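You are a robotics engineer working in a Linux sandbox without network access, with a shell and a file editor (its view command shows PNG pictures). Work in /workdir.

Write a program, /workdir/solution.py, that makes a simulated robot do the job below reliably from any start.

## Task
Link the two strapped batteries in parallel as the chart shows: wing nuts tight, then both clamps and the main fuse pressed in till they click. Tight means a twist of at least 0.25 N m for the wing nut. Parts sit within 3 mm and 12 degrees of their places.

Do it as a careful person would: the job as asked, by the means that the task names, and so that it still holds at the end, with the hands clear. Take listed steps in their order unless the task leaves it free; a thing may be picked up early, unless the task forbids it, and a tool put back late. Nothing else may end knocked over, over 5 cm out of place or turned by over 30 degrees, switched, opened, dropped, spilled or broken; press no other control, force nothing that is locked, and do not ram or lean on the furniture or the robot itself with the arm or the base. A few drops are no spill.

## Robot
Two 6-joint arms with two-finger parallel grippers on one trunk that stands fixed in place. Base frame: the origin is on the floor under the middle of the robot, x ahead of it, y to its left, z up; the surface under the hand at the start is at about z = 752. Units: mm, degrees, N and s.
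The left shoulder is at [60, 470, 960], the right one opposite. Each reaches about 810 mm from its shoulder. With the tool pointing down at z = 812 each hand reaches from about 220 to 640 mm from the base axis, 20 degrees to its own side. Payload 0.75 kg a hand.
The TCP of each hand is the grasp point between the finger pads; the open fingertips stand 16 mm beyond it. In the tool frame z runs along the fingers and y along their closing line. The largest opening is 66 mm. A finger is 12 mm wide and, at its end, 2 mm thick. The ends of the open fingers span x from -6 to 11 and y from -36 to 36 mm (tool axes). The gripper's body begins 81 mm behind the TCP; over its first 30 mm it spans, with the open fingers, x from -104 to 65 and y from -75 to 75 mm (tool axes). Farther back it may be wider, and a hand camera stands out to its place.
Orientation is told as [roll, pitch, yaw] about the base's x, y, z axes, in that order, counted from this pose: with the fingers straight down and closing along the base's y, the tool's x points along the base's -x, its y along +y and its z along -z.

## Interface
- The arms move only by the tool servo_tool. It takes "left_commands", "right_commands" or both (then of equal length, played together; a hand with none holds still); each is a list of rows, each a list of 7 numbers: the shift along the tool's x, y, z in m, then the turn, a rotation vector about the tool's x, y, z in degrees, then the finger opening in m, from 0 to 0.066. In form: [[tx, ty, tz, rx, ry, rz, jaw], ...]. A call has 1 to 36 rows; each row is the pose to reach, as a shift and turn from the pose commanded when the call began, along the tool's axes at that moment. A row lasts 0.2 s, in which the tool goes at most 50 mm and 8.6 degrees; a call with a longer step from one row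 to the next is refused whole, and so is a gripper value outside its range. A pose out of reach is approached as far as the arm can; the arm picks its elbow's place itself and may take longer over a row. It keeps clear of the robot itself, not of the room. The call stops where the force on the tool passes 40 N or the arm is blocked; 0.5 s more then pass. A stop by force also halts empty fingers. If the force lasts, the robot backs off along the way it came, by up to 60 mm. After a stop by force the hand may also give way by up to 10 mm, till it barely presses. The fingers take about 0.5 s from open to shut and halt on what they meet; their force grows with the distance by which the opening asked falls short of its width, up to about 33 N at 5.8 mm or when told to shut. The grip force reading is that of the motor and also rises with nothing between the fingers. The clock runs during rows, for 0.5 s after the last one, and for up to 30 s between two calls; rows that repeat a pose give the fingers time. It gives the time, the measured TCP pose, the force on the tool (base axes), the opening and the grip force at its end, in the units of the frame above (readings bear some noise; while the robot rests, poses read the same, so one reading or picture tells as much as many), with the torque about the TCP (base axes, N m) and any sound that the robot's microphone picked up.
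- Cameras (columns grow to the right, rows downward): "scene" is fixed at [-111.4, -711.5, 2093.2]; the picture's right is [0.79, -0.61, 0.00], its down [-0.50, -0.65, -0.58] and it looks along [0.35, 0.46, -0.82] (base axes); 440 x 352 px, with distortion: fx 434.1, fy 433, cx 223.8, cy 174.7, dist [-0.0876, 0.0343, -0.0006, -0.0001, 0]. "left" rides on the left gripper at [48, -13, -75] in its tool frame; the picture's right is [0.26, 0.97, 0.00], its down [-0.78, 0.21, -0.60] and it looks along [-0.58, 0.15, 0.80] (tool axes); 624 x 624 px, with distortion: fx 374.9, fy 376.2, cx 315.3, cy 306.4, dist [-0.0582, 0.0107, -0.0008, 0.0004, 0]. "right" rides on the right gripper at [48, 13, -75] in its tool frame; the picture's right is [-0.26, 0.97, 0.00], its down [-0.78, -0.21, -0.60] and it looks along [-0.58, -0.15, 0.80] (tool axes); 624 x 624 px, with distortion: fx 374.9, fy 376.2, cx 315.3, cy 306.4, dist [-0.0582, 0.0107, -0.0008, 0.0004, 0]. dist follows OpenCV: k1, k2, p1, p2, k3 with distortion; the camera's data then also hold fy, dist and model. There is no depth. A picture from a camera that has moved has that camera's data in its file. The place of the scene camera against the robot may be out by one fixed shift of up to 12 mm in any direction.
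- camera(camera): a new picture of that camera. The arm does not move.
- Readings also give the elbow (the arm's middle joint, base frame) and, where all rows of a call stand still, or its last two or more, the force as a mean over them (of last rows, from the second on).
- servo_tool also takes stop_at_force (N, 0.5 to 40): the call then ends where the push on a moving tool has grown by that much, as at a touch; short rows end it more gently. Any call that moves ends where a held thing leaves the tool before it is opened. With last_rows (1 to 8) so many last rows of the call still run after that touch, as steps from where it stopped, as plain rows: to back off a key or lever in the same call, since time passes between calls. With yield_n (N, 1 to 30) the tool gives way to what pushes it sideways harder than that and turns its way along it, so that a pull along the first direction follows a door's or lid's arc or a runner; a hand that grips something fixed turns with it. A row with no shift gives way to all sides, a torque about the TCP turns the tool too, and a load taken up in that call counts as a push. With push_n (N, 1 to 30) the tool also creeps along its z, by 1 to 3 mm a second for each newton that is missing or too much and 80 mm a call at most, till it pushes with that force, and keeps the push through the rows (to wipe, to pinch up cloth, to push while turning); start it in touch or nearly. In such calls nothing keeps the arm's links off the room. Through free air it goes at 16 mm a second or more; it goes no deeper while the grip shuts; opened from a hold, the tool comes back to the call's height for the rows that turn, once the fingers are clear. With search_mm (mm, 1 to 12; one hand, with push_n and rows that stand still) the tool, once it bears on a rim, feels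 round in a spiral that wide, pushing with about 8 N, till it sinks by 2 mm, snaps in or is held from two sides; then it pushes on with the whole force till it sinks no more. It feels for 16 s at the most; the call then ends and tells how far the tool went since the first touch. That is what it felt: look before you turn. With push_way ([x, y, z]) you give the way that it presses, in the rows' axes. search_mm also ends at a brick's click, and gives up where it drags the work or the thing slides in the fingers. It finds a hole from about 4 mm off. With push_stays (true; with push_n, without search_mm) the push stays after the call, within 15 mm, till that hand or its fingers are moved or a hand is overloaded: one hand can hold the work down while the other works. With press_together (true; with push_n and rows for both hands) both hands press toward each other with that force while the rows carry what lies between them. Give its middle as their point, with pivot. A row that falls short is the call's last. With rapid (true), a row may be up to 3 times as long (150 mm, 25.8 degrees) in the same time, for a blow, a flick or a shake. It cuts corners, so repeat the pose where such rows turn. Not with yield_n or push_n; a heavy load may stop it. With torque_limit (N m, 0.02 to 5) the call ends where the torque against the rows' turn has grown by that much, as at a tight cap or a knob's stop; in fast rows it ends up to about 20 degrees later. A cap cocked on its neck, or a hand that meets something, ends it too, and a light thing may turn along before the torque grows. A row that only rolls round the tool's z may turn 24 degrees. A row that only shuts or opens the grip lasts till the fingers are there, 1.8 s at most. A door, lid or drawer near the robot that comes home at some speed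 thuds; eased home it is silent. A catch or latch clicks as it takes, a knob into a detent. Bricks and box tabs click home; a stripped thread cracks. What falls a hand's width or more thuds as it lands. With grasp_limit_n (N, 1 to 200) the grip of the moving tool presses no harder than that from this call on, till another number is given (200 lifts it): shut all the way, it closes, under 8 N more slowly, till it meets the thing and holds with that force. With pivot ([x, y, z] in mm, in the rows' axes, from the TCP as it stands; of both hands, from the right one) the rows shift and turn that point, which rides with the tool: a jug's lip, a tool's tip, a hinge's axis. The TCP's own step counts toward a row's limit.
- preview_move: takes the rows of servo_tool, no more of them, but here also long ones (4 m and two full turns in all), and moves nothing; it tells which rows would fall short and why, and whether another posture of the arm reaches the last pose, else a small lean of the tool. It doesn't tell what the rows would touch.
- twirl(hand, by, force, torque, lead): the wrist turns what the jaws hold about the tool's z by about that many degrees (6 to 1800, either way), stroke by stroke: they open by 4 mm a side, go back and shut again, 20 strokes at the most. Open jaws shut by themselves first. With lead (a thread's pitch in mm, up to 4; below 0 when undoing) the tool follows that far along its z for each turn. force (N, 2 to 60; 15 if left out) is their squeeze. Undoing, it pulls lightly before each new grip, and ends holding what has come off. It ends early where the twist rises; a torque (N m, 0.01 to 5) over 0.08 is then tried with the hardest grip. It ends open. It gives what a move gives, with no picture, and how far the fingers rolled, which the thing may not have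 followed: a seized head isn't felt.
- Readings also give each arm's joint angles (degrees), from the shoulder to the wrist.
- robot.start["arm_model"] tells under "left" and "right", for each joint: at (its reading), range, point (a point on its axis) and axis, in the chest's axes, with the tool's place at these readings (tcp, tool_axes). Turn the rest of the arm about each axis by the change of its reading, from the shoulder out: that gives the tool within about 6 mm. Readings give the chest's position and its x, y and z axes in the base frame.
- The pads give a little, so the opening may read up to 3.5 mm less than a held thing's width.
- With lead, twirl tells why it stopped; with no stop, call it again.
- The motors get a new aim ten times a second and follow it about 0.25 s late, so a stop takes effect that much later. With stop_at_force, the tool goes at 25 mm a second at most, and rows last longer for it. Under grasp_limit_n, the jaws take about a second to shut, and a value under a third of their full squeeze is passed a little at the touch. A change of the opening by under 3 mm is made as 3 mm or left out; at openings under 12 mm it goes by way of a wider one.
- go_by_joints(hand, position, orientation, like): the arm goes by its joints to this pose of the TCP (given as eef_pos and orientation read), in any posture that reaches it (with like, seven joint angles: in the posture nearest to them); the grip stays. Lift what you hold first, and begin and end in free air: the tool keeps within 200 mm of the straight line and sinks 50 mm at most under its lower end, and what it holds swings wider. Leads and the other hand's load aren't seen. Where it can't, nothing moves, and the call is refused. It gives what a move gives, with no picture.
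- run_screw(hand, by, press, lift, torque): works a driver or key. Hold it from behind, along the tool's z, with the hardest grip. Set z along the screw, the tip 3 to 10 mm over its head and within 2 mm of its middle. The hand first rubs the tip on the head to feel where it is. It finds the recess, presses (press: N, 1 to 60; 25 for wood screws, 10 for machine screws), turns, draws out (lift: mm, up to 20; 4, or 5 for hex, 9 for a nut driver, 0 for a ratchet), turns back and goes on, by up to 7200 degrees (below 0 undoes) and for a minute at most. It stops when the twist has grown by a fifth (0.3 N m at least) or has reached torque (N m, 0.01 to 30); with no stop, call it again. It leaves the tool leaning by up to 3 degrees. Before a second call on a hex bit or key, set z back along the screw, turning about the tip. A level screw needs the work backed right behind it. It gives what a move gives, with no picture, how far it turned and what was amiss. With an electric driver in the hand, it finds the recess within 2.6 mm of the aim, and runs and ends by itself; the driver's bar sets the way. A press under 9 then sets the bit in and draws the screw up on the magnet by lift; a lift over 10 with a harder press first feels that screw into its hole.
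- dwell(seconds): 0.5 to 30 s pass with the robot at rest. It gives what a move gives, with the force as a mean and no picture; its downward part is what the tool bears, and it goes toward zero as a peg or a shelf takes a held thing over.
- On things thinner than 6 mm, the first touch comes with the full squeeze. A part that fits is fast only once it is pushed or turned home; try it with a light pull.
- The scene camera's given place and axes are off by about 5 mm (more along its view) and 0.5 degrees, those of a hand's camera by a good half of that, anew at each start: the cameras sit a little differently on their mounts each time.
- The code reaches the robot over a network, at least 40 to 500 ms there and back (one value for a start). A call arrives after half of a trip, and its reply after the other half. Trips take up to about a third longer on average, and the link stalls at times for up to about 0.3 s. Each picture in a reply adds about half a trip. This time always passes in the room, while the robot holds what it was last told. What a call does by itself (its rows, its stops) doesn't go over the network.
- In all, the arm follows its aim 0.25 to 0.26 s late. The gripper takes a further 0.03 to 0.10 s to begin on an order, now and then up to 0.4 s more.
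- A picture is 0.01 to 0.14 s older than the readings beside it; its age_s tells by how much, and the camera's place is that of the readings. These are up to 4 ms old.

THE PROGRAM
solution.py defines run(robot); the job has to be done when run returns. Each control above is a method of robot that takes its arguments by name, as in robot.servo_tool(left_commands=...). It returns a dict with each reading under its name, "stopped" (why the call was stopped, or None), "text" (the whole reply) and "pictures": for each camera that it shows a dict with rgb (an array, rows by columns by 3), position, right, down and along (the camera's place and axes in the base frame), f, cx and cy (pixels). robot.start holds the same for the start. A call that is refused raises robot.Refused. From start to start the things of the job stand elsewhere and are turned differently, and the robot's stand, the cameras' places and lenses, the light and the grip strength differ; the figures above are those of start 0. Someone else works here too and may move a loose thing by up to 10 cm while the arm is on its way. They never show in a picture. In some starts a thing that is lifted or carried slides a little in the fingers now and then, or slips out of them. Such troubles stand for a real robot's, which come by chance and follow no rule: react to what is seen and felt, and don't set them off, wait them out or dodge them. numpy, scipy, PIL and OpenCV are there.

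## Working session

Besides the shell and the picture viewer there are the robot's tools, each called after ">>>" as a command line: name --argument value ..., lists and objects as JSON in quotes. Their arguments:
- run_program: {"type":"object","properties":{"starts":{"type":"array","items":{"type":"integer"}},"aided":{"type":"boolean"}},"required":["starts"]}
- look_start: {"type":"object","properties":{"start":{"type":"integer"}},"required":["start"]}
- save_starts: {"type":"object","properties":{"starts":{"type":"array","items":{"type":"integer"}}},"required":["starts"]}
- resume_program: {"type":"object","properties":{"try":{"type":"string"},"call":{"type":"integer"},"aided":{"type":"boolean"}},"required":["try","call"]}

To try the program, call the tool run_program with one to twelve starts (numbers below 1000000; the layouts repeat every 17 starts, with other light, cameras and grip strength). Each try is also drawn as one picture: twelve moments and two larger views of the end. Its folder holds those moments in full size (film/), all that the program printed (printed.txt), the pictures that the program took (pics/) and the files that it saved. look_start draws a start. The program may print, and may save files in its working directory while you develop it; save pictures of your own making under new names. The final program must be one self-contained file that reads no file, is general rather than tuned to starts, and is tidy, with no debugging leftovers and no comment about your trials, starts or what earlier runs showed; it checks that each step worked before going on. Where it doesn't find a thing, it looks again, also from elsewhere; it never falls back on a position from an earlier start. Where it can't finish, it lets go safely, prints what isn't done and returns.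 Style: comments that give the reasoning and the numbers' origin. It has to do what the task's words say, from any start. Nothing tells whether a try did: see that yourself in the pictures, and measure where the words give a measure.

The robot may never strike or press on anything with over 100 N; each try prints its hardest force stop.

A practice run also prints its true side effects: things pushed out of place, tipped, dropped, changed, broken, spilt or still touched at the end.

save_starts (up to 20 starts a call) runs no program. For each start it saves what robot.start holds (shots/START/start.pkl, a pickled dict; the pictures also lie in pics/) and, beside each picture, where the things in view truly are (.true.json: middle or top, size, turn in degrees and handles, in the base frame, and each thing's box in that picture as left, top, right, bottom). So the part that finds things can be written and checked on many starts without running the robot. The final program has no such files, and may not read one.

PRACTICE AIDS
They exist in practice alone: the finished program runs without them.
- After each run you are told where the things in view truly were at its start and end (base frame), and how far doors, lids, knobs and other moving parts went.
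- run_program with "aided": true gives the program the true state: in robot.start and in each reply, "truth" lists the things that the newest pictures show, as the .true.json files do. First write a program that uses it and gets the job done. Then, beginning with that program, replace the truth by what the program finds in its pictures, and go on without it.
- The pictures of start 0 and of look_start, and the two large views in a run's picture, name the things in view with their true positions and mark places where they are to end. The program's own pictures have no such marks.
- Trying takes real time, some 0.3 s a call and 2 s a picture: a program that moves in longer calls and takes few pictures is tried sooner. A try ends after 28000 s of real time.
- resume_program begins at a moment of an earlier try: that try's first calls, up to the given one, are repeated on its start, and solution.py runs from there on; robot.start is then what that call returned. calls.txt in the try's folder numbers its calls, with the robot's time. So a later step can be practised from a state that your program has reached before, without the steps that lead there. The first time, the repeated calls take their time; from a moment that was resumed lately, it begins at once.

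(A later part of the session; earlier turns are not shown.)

```bash
cd /workdir; wc -l src/*; ls runs 2>/dev/null | tail -5; ls
```

```text
   158 src/p1_geom.py
   295 src/p2_vision.py
   163 src/p3_models.py
   250 src/p4_calib.py
   247 src/p5_motion.py
   434 src/p6_job.py
   152 src/p7_links.py
   286 src/p8_nuts.py
   180 src/p9_job.py
  2165 total
050_start46
050_start47
050_start48
050_start49
050_start50
dev
pics
runs
shots
solution.py
src
start0
view
```

```bash
cd /workdir; cat src/p5*
```

```text
# ------------------------------------------------------------------ moving the arms

class Trouble(Exception):
    """A step didn't work out."""


def read_pose(reply, hand):
    rotation = Rotation.from_euler("xyz", reply[hand + "_orientation"], degrees=True).as_matrix()
    return pose(reply[hand + "_eef_pos"], rotation @ DOWN)


def between(start, end, fraction):
    return nudged(start, fraction * change_to(start, end))


def interpolated(start, end, shift, spin):
    """Poses from after start up to end, in equal steps of at most shift mm and spin degrees."""
    change = change_to(start, end)
    count = int(np.ceil(max(1, norm(change[:3]) / shift, norm(change[3:]) / spin) - 1e-6))
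    return [between(start, end, k / count) for k in range(1, count + 1)]


# The joints are springs with dry friction. Each comes to rest short of its command by its dead band
# and sags under the weight beyond it; both were fitted to the readings of small free moves (degrees).
DEAD_BAND = np.array([0.38, 0.68, 0.34, 0.12, 0.06, 0.3])
STIFFNESS = np.array([1.4, 8.2, 8.2, 1.4, 1.4, 0.4])    # N m a degree, from pushes against fixed things
FINGERTIP = np.array([5.0, 0.0, FINGER_TIP_Z])


def sag(joints):
    q = np.radians(joints)
    upper, lower = _about_y(q[1]), _about_y(q[1] + q[2])
    hand = 0.085 * (lower @ _about_z(q[3]) @ _about_y(q[4]))[:, 2]
    fore = 0.45 * lower[0, 2] + hand[0]
    roll = np.cross(lower[:, 2], hand)[2]
    pitch = np.cross(lower @ _about_z(q[3]) @ Y, hand)[2]
    return np.array([0, -1.65 * (0.002 * (upper @ UPPER_ARM)[0] + fore), -1.6 * fore, 10 * roll, 10 * pitch, 0])


def dead_band(step):
    """After a fast step the arm's swing carries the first joint over more than half of its dead band."""
    return DEAD_BAND * np.r_[1 - 0.3 * min(abs(step[0]), 2), np.ones(5)]


def by_wrist(hand, tool, joints, point, place):
    """The pose that brings a point of the tool to a place with the two shoulder joints at rest.
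    They have the widest dead bands, so small or quick moves are best made without them."""
    level = tool[:3, 1]

    def miss(q):
        moved = forward(hand, np.r_[joints[:2], q])
        return np.r_[at(moved, point) - place, 100 * moved[:3, 0] @ level]
    joints = backward(hand, tool, joints)
    q = joints[2:].copy()
    for _ in range(5):
        now = miss(q)
        slope = np.array([miss(q + step) - now for step in 0.01 * np.eye(4)]).T / 0.01
        q -= np.linalg.solve(slope.T @ slope + 1e-3 * np.eye(4), slope.T @ now)
    return forward(hand, np.r_[joints[:2], q])


# One row: the pose that is wanted (true), the pose that is commanded for it, and the opening.
Row = namedtuple("Row", "aim command jaw")


class Rig:
    """The robot with its latest readings and its calibration."""

    def __init__(self, robot):
        self.robot = robot
        self.reply = robot.start
        self.snaps = self.pops = 0       # how often something has been heard to snap in, and to come off
        self.calibration = Calibration({
            hand: inv(read_pose(robot.start, hand)) @ camera_pose(robot.start["pictures"][hand]) for hand in HANDS})
        self.left, self.right = Arm(self, "left"), Arm(self, "right")

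    def call(self, name, **arguments):
        try:
            self.reply = getattr(self.robot, name)(**arguments)
        except self.robot.Refused as refusal:
            raise Trouble(f"the robot refused a move: {refusal}") from refusal
        self.listen(self.reply)
        return self.reply

    def listen(self, reply):
        sounds = [line for line in reply["text"].splitlines() if "heard" in line]
        self.snaps += any("snap" in line or "click" in line for line in sounds)
        self.pops += any("pop" in line for line in sounds)

    def play(self, paths, free=True, **options):
        """Sends {arm: rows} in calls of up to 36 rows. Gives why it stopped, or None.
        A free move touches nothing, so that its miss tells where the command really is."""
        length = max(len(rows) for rows in paths.values())
        paths = {arm: rows + rows[-1:] * (length - len(rows)) for arm, rows in paths.items()}
        before = {arm: arm.solve(arm.read) for arm in paths}
        for first in range(0, length, 36):
            parts = {arm: rows[first:first + 36] for arm, rows in paths.items()}
            commands = {arm.hand + "_commands": [arm.numbers(row) for row in rows] for arm, rows in parts.items()}
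            stopped = self.call("servo_tool", **commands, **options)["stopped"]
            lost = [arm for arm in paths if stopped or f"{arm.hand} hand out of reach" in self.reply["text"]]
            for arm, rows in parts.items():
                arm.aim, arm.commanded, arm.jaw = rows[-1]
            if lost:
                break
        for arm, rows in paths.items():
            if arm in lost:
                arm.lose_track()
            elif free and arm.force[2] < 7:             # friction alone reads up to 5 N upward
                arm.keep_track(before[arm], rows[:first + 36])
        return stopped


class Arm:
    """One arm. Poses are true ones (calibrated), apart from read and commanded, which are the motors'."""

    def __init__(self, rig, hand):
        self.rig, self.hand, self.side = rig, hand, SIDE[hand]
        self.jaw = min(self.opening, 66.0)
        self.lose_track()
        self.commanded[:3, :3] = DOWN           # the arms begin with the fingers told to point straight down

    @property
    def read(self):
        return read_pose(self.rig.reply, self.hand)

    @property
    def joints(self):
        return np.delete(np.array(self.rig.reply[self.hand + "_joint angles"], float), 2)

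    @property
    def opening(self):
        return self.rig.reply[self.hand + "_gripper_width"]

    @property
    def force(self):
        return np.array(self.rig.reply[self.hand + "_contact_force"], float)

    @property
    def torque(self):
        return np.array(self.rig.reply[self.hand + "_ft_torque"], float)

    @property
    def tool(self):
        return self.rig.calibration.true_tool(self.hand, self.read, self.joints)

    @property
    def last(self):
        return Row(self.aim, self.commanded, self.jaw)

    def solve(self, tool):
        return backward(self.hand, tool, self.joints)

    def look(self):
        # The soft arm swings on after a move, and a picture is older than the pose that comes with it.
        self.rig.call("dwell", seconds=0.5)
        reply = self.rig.robot.camera(camera=self.hand)
        self.rig.listen(reply)
        return View(reply["pictures"][self.hand], self.rig.calibration, self.hand, self.joints, self.opening)

    def numbers(self, row):
        step = inv(self.commanded) @ row.command
        return [float(v) for v in (*step[:3, 3] / 1000, *turn_of(step[:3, :3]), np.clip(row.jaw, 0, 66) / 1000)]

    def rest(self, command, like):
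        """Where the joints would come to rest under a command, if they had no friction."""
        joints = backward(self.hand, command, like)
        return joints - sag(joints)

    def lose_track(self):
        """Rows count from the commanded pose, which no reading gives; after a stop it has to be guessed."""
        joints = self.solve(self.read)
        self.aim, self.commanded, self.doubt = self.tool, forward(self.hand, joints + sag(joints)), 1.0

    def keep_track(self, joints, rows):
        """Corrects the guess of the commanded pose by how far the joints ended from where they should."""
        for row in rows:
            rest = self.rest(row.command, joints)
            band = dead_band(rest - joints)
            joints = np.clip(joints, rest - band, rest + band)
        miss = np.clip(joints - backward(self.hand, self.read, joints), -3 * self.doubt, 3 * self.doubt)
        command = backward(self.hand, self.commanded, joints)
        self.commanded = (forward(self.hand, command - self.doubt * miss) @ inv(forward(self.hand, command))
                          @ self.commanded)
        self.doubt = max(0.4, 0.75 * self.doubt)

    def rows(self, targets, jaw=None, speed=36.0, spin=7.5):
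        """Rows from the present aim through these poses, of about speed mm and spin degrees each, led by
        the joints' sag and friction."""
        rows, last = [], self.last
        jaw = last.jaw if jaw is None else jaw
        joints = self.solve(self.read)
        lead = np.clip((self.rest(last.command, joints) - joints) / DEAD_BAND, -1, 1)
        for target in targets:
            for aim in interpolated(last.aim, target, speed, spin):
                step = backward(self.hand, self.rig.calibration.read_tool(self.hand, aim, joints), joints) - joints
                # A step of under 0.1 degrees is lost in the scatter of the friction: the lead changes gradually.
                joints, lead = joints + step, np.clip(lead + step / 0.05, -1, 1)
                command = forward(self.hand, joints + sag(joints) + lead * dead_band(step))
                rows += [Row(aim, part, jaw) for part in interpolated(last.command, command, 49.0, 8.4)]
                last = rows[-1]
        return rows

    def go(self, *targets, jaw=None, speed=36.0, spin=7.5, **options):
        return self.rig.play({self: self.rows(targets, jaw, speed, spin)}, **options)

    def settle(self, target, point=FINGERTIP, tolerance=0.7, tries=3):
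        """Corrects what is left of the miss of a point of the tool after a free move to the target."""
        place = at(target, point)
        for _ in range(tries):
            miss = norm(place - at(self.tool, point))
            if miss < tolerance:
                break
            self.go(target if miss > 3.5 else by_wrist(self.hand, self.tool, self.joints, point, place))
        self.aim = shifted(self.tool, place - at(self.tool, point))

    def grip(self, jaw, **options):
        return self.rig.play({self: [self.last._replace(jaw=jaw)]}, free=False, **options)

    def roll(self, base, start, end, jaw, step=23.5, **options):
        """Turns the last joint alone, between two angles that count from a row."""
        spins = [upright(0 * Z, angle) for angle in np.linspace(start, end, int(abs(end - start) / step) + 2)[1:]]
        rows = [Row(base.aim @ spin, base.command @ spin, jaw) for spin in spins]
        return self.rig.play({self: rows}, free=False, **options)

    def press(self, force, along=-Z, **options):
        """Presses for two seconds and keeps the pressure."""
        self.rig.play({self: [self.last] * 10}, free=False, push_n=force,
                      push_way=[float(v) for v in along @ self.commanded[:3, :3]], **options)
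        self.lose_track()

    def ease(self, axes=(1, 1, 1)):
        """Takes the pressure off along these axes. After a press the command lies centimetres from the hand,
        which would spring there as the fingers open; how far follows from the force and the joints' stiffness."""
        for _ in range(6):
            force, joints = self.force * axes, self.solve(self.read)
            if norm(force) < 3:
                break
            tips = np.array([forward(self.hand, joints + step)[:3, 3] for step in np.r_[np.eye(6), np.zeros((1, 6))]])
            levers = tips[:6] - tips[6]                                     # mm a degree
            shift = (np.degrees(levers) @ force / 1000 / STIFFNESS) @ levers
            # A hand that can't turn is stiffer than this, so each step goes only part of the way.
            eased = shifted(self.commanded, 0.6 * shift / max(1, norm(shift) / 25))
            self.rig.play({self: [Row(self.aim, eased, self.jaw)]}, free=False)
            note(".", "ease", force, shift, self.force, self.tool[:3, 3])
        self.lose_track()
```

```bash
cd /workdir; cat src/p6*
```

```text
# ------------------------------------------------------------------ finding and picking

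# The corners of the gripper's body (tool frame): the rail, the block opposite the camera, the camera,
# the fingers' roots and the wrist. The points halfway between them stand for its edges.
BODY = np.concatenate([box((-17, 17), (-75, 75), (-75, -98)), box((-105,), (-22, 22), (-98,)),
                       box((-115,), (-22, 22), (-120, -150)), box((55,), (-25, 25), (-73,)),
                       box((65,), (-25, 25), (-83, -110)), box((-28, 28), (-45, 45), (-50,)),
                       box((-35, 35), (-35, 35), (-200,))])
BODY = np.unique((BODY[:, None] + BODY).reshape(-1, 3) / 2, axis=0)

# Boxes to keep the body off (batteries' frame): the table, the batteries, their ridge, the chart, the posts.
OBSTACLES = np.array([[(-900, -900, -400), (900, 900, -TABLE_BELOW_WASHERS)], [(-165, -186, -400), (165, 186, -2)],
                      [(-40, -186, -400), (40, 186, 11)], [(225, -215, -400), (600, 215, 300)]]
                     + [[(x - 8, y - 8, -400), (x + 8, y + 8, POST_HEIGHT)]
                        for x in (POST_X, -POST_X) for y in (TERMINAL_Y, -TERMINAL_Y)], float)

# The robot keeps its gripper out of this box round the arm's own base (from the shoulder; from preview_move).
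ARM_BASE = np.array([[(-200, -150, -400), (122, 150, -60)]], float)

EASY_STRETCH = 580.0        # beyond it the robot's own solver trails the rows
# A way to hold a part: the tool's pose in the part's frame, and how awkward it is for the arm.
Hold = namedtuple("Hold", "tool strain")


EASY, AWKWARD = 2.5, 20.0                               # limits of the strain
PAD = np.array([4.0, 0.0, 12.0])                        # the middle of the pads' lower end


def low_hold(point, yaw, tilt, lean=0.0):
    """The tool with its pads over a point and their lowest corner just above the level z = 0."""
    tool = aimed(point, yaw, tilt, lean, PAD)
    return shifted(tool, Z * (0.5 - at(tool, box(FINGER_TIP_X, (-9, 9), (FINGER_TIP_Z,)))[:, 2].min()))


def distance_to(boxes, points):
    """The least distance of any point from any box; below zero inside one."""
    beyond = np.maximum(boxes[:, 0] - points[:, None], points[:, None] - boxes[:, 1])
    return (norm(np.maximum(beyond, 0), axis=-1) + np.minimum(beyond.max(-1), 0)).min()


def spin_of(joints):
    """How far the hand is turned about the forearm, by the wrist's two rolling joints together."""
    return wrap(joints[3] + joints[5])


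def easiest(holds):
    return min(holds, key=lambda hold: hold.strain)


def bearing(arm, point):
    return heading(point - shoulder(arm.hand))


def backed_off(tool, distance):
    """A pose on the way to a grasp. Mostly back along the fingers, it keeps the part in the picture."""
    return shifted(tool, distance * unit(0.4 * Z - tool[:3, 2]))


TRAVEL_HEIGHT = 85.0        # of the TCP over the washers
LIFTED = 150.0              # likewise, with a link that hangs 100 mm lower, or for a move that may sink by 50


class Bench:
    """The two arms at the table: calibration, searching and picking."""

    def __init__(self, robot):
        self.rig = Rig(robot)
        self.left, self.right = self.rig.left, self.rig.right
        self.obstacles = OBSTACLES
        self.sources = {}                # for a hand that holds something, the tool's pose where it took it
        self.table_views = {}            # each arm's latest pictures of the table
        self.snapped = {}                # for each part that has snapped in, the count of pops till then
        self.retry = False               # whether the present step has been begun before

    @property
    def bank(self):
        return self.rig.calibration.bank()

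    @property
    def table(self):
        return self.bank[2, 3] - TABLE_BELOW_WASHERS

    def look(self, arm):
        view = arm.look()
        view.screens.append((BATTERY_BODY, inv(view.camera) @ self.bank, 0.0))
        return view

    # -------------------------------------------------------------- getting about

    def within_reach(self, arm, tool):
        """The pose, drawn in as far as an easy stretch needs, or moved out of the way of the arm's base."""
        wrist = at(tool, -Z * WRIST_TO_TCP) - shoulder(arm.hand)
        excess = norm(wrist[:2]) - np.sqrt(EASY_STRETCH ** 2 - wrist[2] ** 2)
        return shifted(tool, X * max(4 - self.base_gap(arm, tool), 0) - way(heading(wrist)) * max(excess, 0))

    def raised(self, arm, tool, height=TRAVEL_HEIGHT):
        return self.within_reach(arm, shifted(tool, Z * max(self.bank[2, 3] + height - tool[2, 3], 0)))

    def gap(self, tool):
        """How far the gripper's body stays from the fixed things."""
        return distance_to(self.obstacles, at(inv(self.bank) @ tool, BODY))

    def base_gap(self, arm, tool):
        """How far it stays from the arm's base, as the robot reckons it."""
        if tool[0, 3] > 420:
            return 50.0
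        return distance_to(ARM_BASE + shoulder(arm.hand), at(self.rig.calibration.read_tool(arm.hand, tool, None), BODY))

    def occupy(self, place, radius, height):
        """Adds a part that now sits at a place on the batteries to the things to keep off."""
        self.obstacles = np.r_[self.obstacles, [place + [(-radius, -radius, 0), (radius, radius, height)]]]

    def rise(self, arm, height, drawing=0.0):
        """Lifts the hand off the work, drawing it back along the fingers by a share of that, and makes sure
        that it got there before it goes on sideways."""
        back = -arm.tool[:3, 2] * [1, 1, 0] * min(max(height, 0), 30) * drawing
        target = self.within_reach(arm, shifted(arm.tool, Z * max(height, 0) + back))
        for _ in range(4):
            arm.go(target, speed=12)
            if arm.tool[2, 3] > target[2, 3] - 6:
                return
            note("not risen", change_to(target, arm.tool), arm.force)
            arm.doubt = 1.0
            if norm(arm.force[:2]) > 12 and arm not in self.sources:
                # Friction holds a finger that is pressed against something: give way to the push.
                arm.go(shifted(arm.tool, 6 * unit(arm.force * [1, 1, 0])), jaw=arm.opening - 4, speed=12)
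        if arm.tool[2, 3] < target[2, 3] - 0.6 * height - 6:
            raise Trouble(f"the {arm.hand} hand is caught")

    def travel(self, arm, target, jaw=None, speed=36.0):
        """Goes straight to a pose if the way is open, else up, across and down."""
        way_there = interpolated(arm.aim, target, 15, 8)
        tips = at(inv(self.bank), [at(tool, FINGERTIP) for tool in way_there])
        low = (abs(tips[:, :2]) < OBSTACLES[1, 1, :2] + 40).all(1) & (tips[:, 2] < TRAVEL_HEIGHT - 25)
        over = [self.raised(arm, arm.aim), self.raised(arm, target)]
        if abs(spin_of(backward(arm.hand, target)) - spin_of(arm.joints)) > 160:
            # The shortest turn might lead past the last joint's end, so the hand faces ahead in between.
            middle = (over[0][:3, 3] + over[1][:3, 3]) / 2
            over.insert(1, self.within_reach(arm, aimed(middle, bearing(arm, middle), 10)))
        if len(over) > 2 or low.any() or min(self.gap(tool) for tool in way_there) < 15:
            self.move(arm, *over, target, jaw=jaw, speed=speed)
        else:
            self.move(arm, target, jaw=jaw, speed=speed)

    def move(self, arm, *targets, **options):
        stopped = arm.go(*targets, **options)
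        if stopped:
            raise Trouble(f"the {arm.hand} arm was stopped: {stopped}")
        if norm(change_to(arm.tool, targets[-1])) > 35:
            raise Trouble(f"the {arm.hand} arm fell short of a pose")

    def park_pose(self, arm):
        return aimed(np.array([330, 430 * arm.side, 1070.0]))

    def park(self, arm):
        self.travel(arm, self.park_pose(arm))
        if abs(arm.joints[3]) > 90:
            self.unwind(arm)

    def unwind(self, arm):
        """Goes to the parking place by the joints, which frees a wrist that has turned over or hit an end."""
        self.rise(arm, self.bank[2, 3] + LIFTED - arm.tool[2, 3])
        parked = self.park_pose(arm)
        self.rig.call("go_by_joints", hand=arm.hand, position=parked[:3, 3].tolist(), orientation=[0, 0, 0],
                      like=np.insert(backward(arm.hand, parked), 2, 0).tolist())
        arm.lose_track()

    def strain(self, arm, tool):
        """How awkward a pose is: 1 is about the most that still works well."""
        joints, reach = backward(arm.hand, tool), stretch(arm.hand, tool)
        gap, base_gap = self.gap(tool), self.base_gap(arm, tool)
        roll = spin_of(joints) - joints[3]                      # as the last joint gets there from the middle
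        # A wrist that is nearly straight rolls wildly for a small turn, and may turn over.
        excess = np.array([(reach - 555) / 35, (35 - joints[4]) / 20, (joints[4] - 105) / 15, (abs(roll) - 135) / 30,
                           (abs(joints[3]) - 70) / 25, (25 - gap) / 20, (15 - base_gap) / 12, (joints[2] - 145) / 25])
        impossible = reach > FULL_REACH or abs(roll) > JOINT_HIGH[5] - 5 or min(gap, base_gap) < 0
        return (np.maximum(excess, 0) ** 4).sum() + 50 * impossible

    def viewing(self, arm, point, distance):
        """An easy pose with a point this far before the fingertips, where they hide nothing."""
        options = [backed_off(aimed(point, bearing(arm, point), tilt, 0, FINGERTIP), distance) for tilt in range(10, 50, 5)]
        return self.within_reach(arm, min(options, key=lambda tool: self.strain(arm, tool)))

    # -------------------------------------------------------------- calibration

    def calibrate(self):
        arms = self.left, self.right
        self.rig.play({arm: arm.rows([self.park_pose(arm)]) for arm in arms})
        for arm in arms:
            self.measure_mount(arm)
            self.first_sight(arm)
            side, learnt = arm.side, 0
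            # Widely different turns of the hand tell the joints' errors apart.
            for place, yaw, tilt, lean in (((-150, 110, 130), -70, 0, 0), ((-170, 90, 90), 50, 15, 0),
                                           ((0, 130, 90), -10, 27, -14), ((-160, 100, 70), -15, 5, 0)):
                tool = aimed(at(self.bank, np.array(place) * [1, side, 1]), yaw * side, tilt, lean * side)
                self.move(arm, self.within_reach(arm, tool))
                view = arm.look()
                learnt += view.learn_bank(view.bank_match()) or view.learn_bank(view.first_bank_match())
            note("calibrated", arm.hand, learnt, self.rig.calibration.state[Calibration.JOINTS[arm.hand]], self.rig.calibration.state[Calibration.MOUNT[arm.hand]], self.bank[:3, 3])
            if learnt < 2:
                raise Trouble(f"the {arm.hand} camera could not be calibrated")
            self.move(arm, self.park_pose(arm))

    def measure_mount(self, arm):
        """Finds the camera's seat from the fingers' outline against the table, at three openings."""
        views = []
        for shift, jaw in (((0, -20, -150), 45), ((-30, -20, -100), 25), ((30, 0, 0), 66)):
            self.move(arm, shifted(self.park_pose(arm), np.array(shift) * [1, arm.side, 1]), jaw=jaw)
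            views.append(arm.look())
        tries = [[view.finger_match(guess) for view in views] for view in views for guess in view.finger_guesses()]
        best = max(tries, key=lambda fits: sum(worth for _, worth in fits))
        note("fingers", [round(found.share, 2) for found, _ in best], sorted({round(sum(w for _, w in fits) / sum(w for _, w in best), 2) for fits in tries})[-4:])
        if max(found.share for found, _ in best) < 0.5:
            raise Trouble(f"the {arm.hand} camera does not show the fingers")
        for view, (found, _) in zip(views, best):
            view.learn_fingers(found)

    def first_sight(self, arm):
        """Looks for the batteries from places along the table's front."""
        for shift in (70, 0, 140, -50):
            self.move(arm, self.within_reach(arm, aimed(np.array([285, self.bank[1, 3] + shift * arm.side, 1115]),
                                                        -20 * arm.side, 12)))
            view = arm.look()
            found = view.first_bank_match()
            note("first", found.share, found.count)
            if found.count > 200 and view.learn_bank(found):
                return
        raise Trouble("the batteries were not found")

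    # -------------------------------------------------------------- searching

    def on_table(self, arm, points):
        """Which points lie on this arm's part of the table, off the batteries and not behind them."""
        x, y, _ = at(inv(self.bank), points).T
        return (((y * arm.side > np.where(x > 200, 260, 186)) | (x < -165) & (y * arm.side > -60))
                & (norm(points[:, :2] - shoulder(arm.hand)[:2], axis=1) < 760) & (points[:, 0] > 150))

    def on_top(self, points):
        """Which points lie on the batteries, away from the studs: what is there has been fitted."""
        x, y, _ = abs(at(inv(self.bank), points)).T
        return (x < 170) & (y < 190) & (np.hypot(x - STUD_X, y - TERMINAL_Y) > 12)

    def viewpoints(self, arm):
        """Places to look from, each with whether it is for the table. The open fingers hide two wedges of
        each picture, so they overlap. A part is on the batteries only if it has fallen there."""
        middle = (self.bank[1, 3] + (186 + 660) * arm.side) / 2
        for x, aside, z, tilt in ((340, -50, 1040, -15), (400, -130, 1030, -15), (340, 40, 1040, -15),
                                  (520, -20, 1000, 0), (520, -110, 1000, 0), (270, -130, 1030, -20)):
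            yield self.within_reach(arm, aimed(np.array([x, middle + aside * arm.side, z]), 0, tilt)), True
        for x, y in ((-110, 110), (90, 110), (-110, 0), (90, 0)) if self.retry else ():
            yield self.viewing(arm, at(self.bank, (x, y * arm.side, 0)), 130), False

    def sightings(self, arm, part, choose, limits):
        """Poses at which the part seems to lie, looking from one place after another, in one round for
        each limit of strain."""
        for limit in limits:
            doubtful = []
            for viewpoint, table in self.viewpoints(arm):
                self.travel(arm, viewpoint, jaw=66)
                view = self.look(arm)
                if table:
                    # The fuse lies 8 mm higher on its rest.
                    fits = view.scan(part, self.table + 5 * (part is FUSE), lambda points: self.on_table(arm, points))
                    self.table_views[arm] = self.table_views.get(arm, [])[-5:] + [view]
                else:
                    fits = view.scan(ON_DARK.get(part.name, part), self.bank[2, 3] - 1.5, self.on_top)
                note("scan", part.name, [(round(fit.share, 2), fit.pose[:2, 3].round()) for fit in fits[:3]])
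                rated = [(choose(rested(part, fit.pose)).strain, fit) for fit in fits
                         if fit.share > 0.4 and not view.reddened(part, fit.pose)]
                for strain, fit in sorted(rated, key=lambda one: one[0] - 4 * one[1].share):
                    if strain < limit and fit.share > 0.52:
                        yield rested(part, fit.pose)
                    elif strain < limit:
                        doubtful.append(fit)
            for fit in sorted(doubtful, key=lambda fit: -fit.share)[:3]:
                yield rested(part, fit.pose)

    def find_again(self, arm, part, found):
        """The part's pose from close by, or None: it may have been moved since it was seen."""
        fit = self.look(arm).find(part.shape, [found], spread(4, 4, 3.5, 1.5, 1.5, 5), 4)
        note("again", part.name, round(fit.share, 2), int(fit.count), change_to(found, fit.pose).round(1))
        return rested(part, fit.pose) if fit.share > 0.48 and fit.count > 30 else None

    def take(self, arm, part, found, hold):
        """Comes down on a part, shuts the fingers and lifts it. Gives its pose in the tool, or None."""
        self.move(arm, self.within_reach(arm, backed_off(found @ hold, 28)), speed=15)
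        fit = self.look(arm).find(part.shape, [found], spread(1.5, 1.5, 1.5, 0.7, 0.7, 2.5))
        note("take", fit.share, fit.count, change_to(found, fit.pose))
        if fit.share < 0.4:
            return None
        grasp = fit.pose @ hold
        self.move(arm, shifted(grasp, Z * 12), grasp, speed=7)
        # Fingertips that already stand on the ground would only be twisted by a correction.
        miss = at(arm.tool, FINGERTIP) - at(grasp, FINGERTIP)
        if arm.force[2] > 10 and miss[2] < 6:
            grasp = shifted(grasp, Z * miss[2])
            arm.ease()
        elif part.name == NUT.name or norm(miss / [2, 2, 3]) > 1:
            arm.settle(grasp, tolerance=1.2, tries=2)
        held = inv(arm.tool) @ fit.pose
        note("at grasp", change_to(grasp, arm.tool), arm.joints, arm.force)
        if norm(change_to(grasp, arm.tool)) < 7:
            arm.grip(0)
            self.sources[arm] = grasp
            if 5 < arm.opening < part.width + 2 and not arm.go(shifted(arm.aim, Z * 24), speed=8):
                held = self.in_hand(arm, part, self.look(arm), held)
                if held is not None:
                    return held
        note("not taken", arm.opening)
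        self.put_back(arm)
        return None

    def in_hand(self, arm, part, view, held):
        """Measures a held part's pose in the tool anew; it may have slid, or swung round between the pads.
        None if it isn't there."""
        swung = [turned_about(held, PAD, Y * angle) for angle in range(-75, 76, 15)]
        for guesses, doubt in (([held], 1.5), ([held], 4.5), (swung, 3)):
            covariance = in_axes(spread(*doubt * np.array([1, 1, 1, 1.5, 3, 1.5])), view.tool[:3, :3])
            fit = view.find(part.shape, [view.tool @ guess for guess in guesses], covariance)
            note("held" if fit.share < 0.6 or norm(change_to(held, inv(view.tool) @ fit.pose)) > 4 else ".", round(fit.share, 2), int(fit.count), change_to(held, inv(view.tool) @ fit.pose), arm.opening)
            if fit.share > 0.5 and fit.count > 25 and arm.opening > 5:
                view.screens.append((part.shape, inv(view.camera) @ fit.pose, 1.0))
                return inv(view.tool) @ fit.pose
        return None

    def still_held(self, arm, part, view, held):
        held = self.in_hand(arm, part, view, held)
        if held is None:
            raise Trouble(f"the {part.name} slipped out")
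        return held

    def pick(self, arm, part, found, choose):
        """Picks up a part from about where it was seen, with the hold that choose(pose) gives.
        Gives its pose in the tool, or None."""
        def approach(hold):
            self.travel(arm, self.within_reach(arm, backed_off(found @ hold.tool, 70)), part.width + part.play)
        for _ in range(3):
            approach(choose(found))
            found = self.find_again(arm, part, found)
            hold = None if found is None else choose(found)
            if hold is None or hold.strain > AWKWARD:
                return None
            if norm(change_to(arm.tool, found @ hold.tool)[3:]) > 15:
                approach(hold)
            held = self.take(arm, part, found, hold.tool)
            if held is not None:
                return held
        return None

    def try_fetch(self, arm, part, choose, limits, found=None):
        """Picks up a part from where it has been found, or else from wherever it is sighted."""
        for found in chain([] if found is None else [found], self.sightings(arm, part, choose, limits)):
            held = self.pick(arm, part, found, choose)
            if held is not None:
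                return held
        return None

    def fetch(self, arm, part, choose, found=None):
        """Finds a part and picks it up. Gives its pose in the tool."""
        held = self.try_fetch(arm, part, choose, (AWKWARD, AWKWARD), found)
        if held is None:
            raise Trouble(f"the {part.name} was not picked up")
        return held

    def set_down(self, arm, part, held, spot):
        """Lays a held part on a level, with a light touch, and lets go."""
        self.travel(arm, self.within_reach(arm, shifted(spot, Z * 45) @ inv(held)), speed=25)
        held = self.still_held(arm, part, self.look(arm), held)
        self.move(arm, shifted(spot, Z * 4) @ inv(held), speed=8)
        arm.press(3)
        arm.ease()
        note("laid", change_to(spot, arm.tool @ held), arm.force)
        self.let_go(arm)

    def let_go(self, arm, extra=14.0, height=45.0):
        """Opens the fingers and rises."""
        arm.grip(min(arm.opening + extra, 66))
        self.sources.pop(arm, None)
        self.rise(arm, height, 0.4)

    def put_back(self, arm):
        """Lays what a hand still holds where it was taken from, and frees the hand."""
        if arm in self.sources and arm.opening > 5:
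            source = self.sources[arm]
            if norm(change_to(arm.tool, source)) > 40:
                self.rise(arm, 25)
                self.travel(arm, self.within_reach(arm, shifted(source, Z * 25)), speed=20)
            arm.go(shifted(source, Z), speed=8, free=False)
            arm.ease()
        self.let_go(arm)

    def lower_onto(self, arm, part, held, goal, locate, rim, rest):
        """Lowers a held part onto its seat, which locate(view) measures. It meets a rim this high over the
        seat if it is a little off, and comes to rest this high if not. Gives the part's pose in the tool
        and the seat's pose."""
        def tool(height):
            return shifted(goal, Z * height) @ inv(held)
        snaps = self.rig.snaps
        self.move(arm, self.within_reach(arm, tool(rim + 11)), speed=12)
        view = self.look(arm)
        held, goal = self.still_held(arm, part, view, held), locate(view)
        for _ in range(3):
            self.move(arm, tool(rim + 4), speed=6)
            arm.settle(tool(rim + 4), held[:3, 3])
            if norm(change_to(arm.tool, tool(rim + 4))[:2]) > 7:
                break
            for options in ({}, {"search_mm": 5}):
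                arm.press(8, **options)
                view = self.look(arm)
                held = self.still_held(arm, part, view, held)
                off = at(view.tool, held[:3, 3]) - goal[:3, 3]
                note("lowered", part.name, options, off, turn_of((view.tool @ held @ inv(goal))[:3, :3]), arm.force)
                if self.rig.snaps > snaps or norm(off[:2]) < 3 and off[2] < rest:
                    return held, goal
            arm.ease()
            self.move(arm, tool(rim + 8), speed=8)
            view = self.look(arm)
            held, goal = self.still_held(arm, part, view, held), locate(view)
        raise Trouble(f"the {part.name} would not go onto its seat")

    def near(self, view, point):
        """The batteries' pose as it shows about a point of them. Measured in the same picture as a held
        part, it is free of what the calibration leaves over."""
        bank = self.bank
        for doubt in (1.2, 3.5):
            covariance = carried(spread(doubt, doubt, doubt, 0.3, 0.3, 0.4), bank[:3, 3] - at(bank, point))
            fit = view.find(BATTERIES, [bank], covariance)
            note("near" if fit.share < 0.5 or norm(at(fit.pose, point) - at(bank, point)) > 2.5 else ".", round(fit.share, 2), int(fit.count), at(fit.pose, point) - at(bank, point))
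            if fit.share > 0.45 and fit.count > 12:
                return fit.pose
        return bank
```

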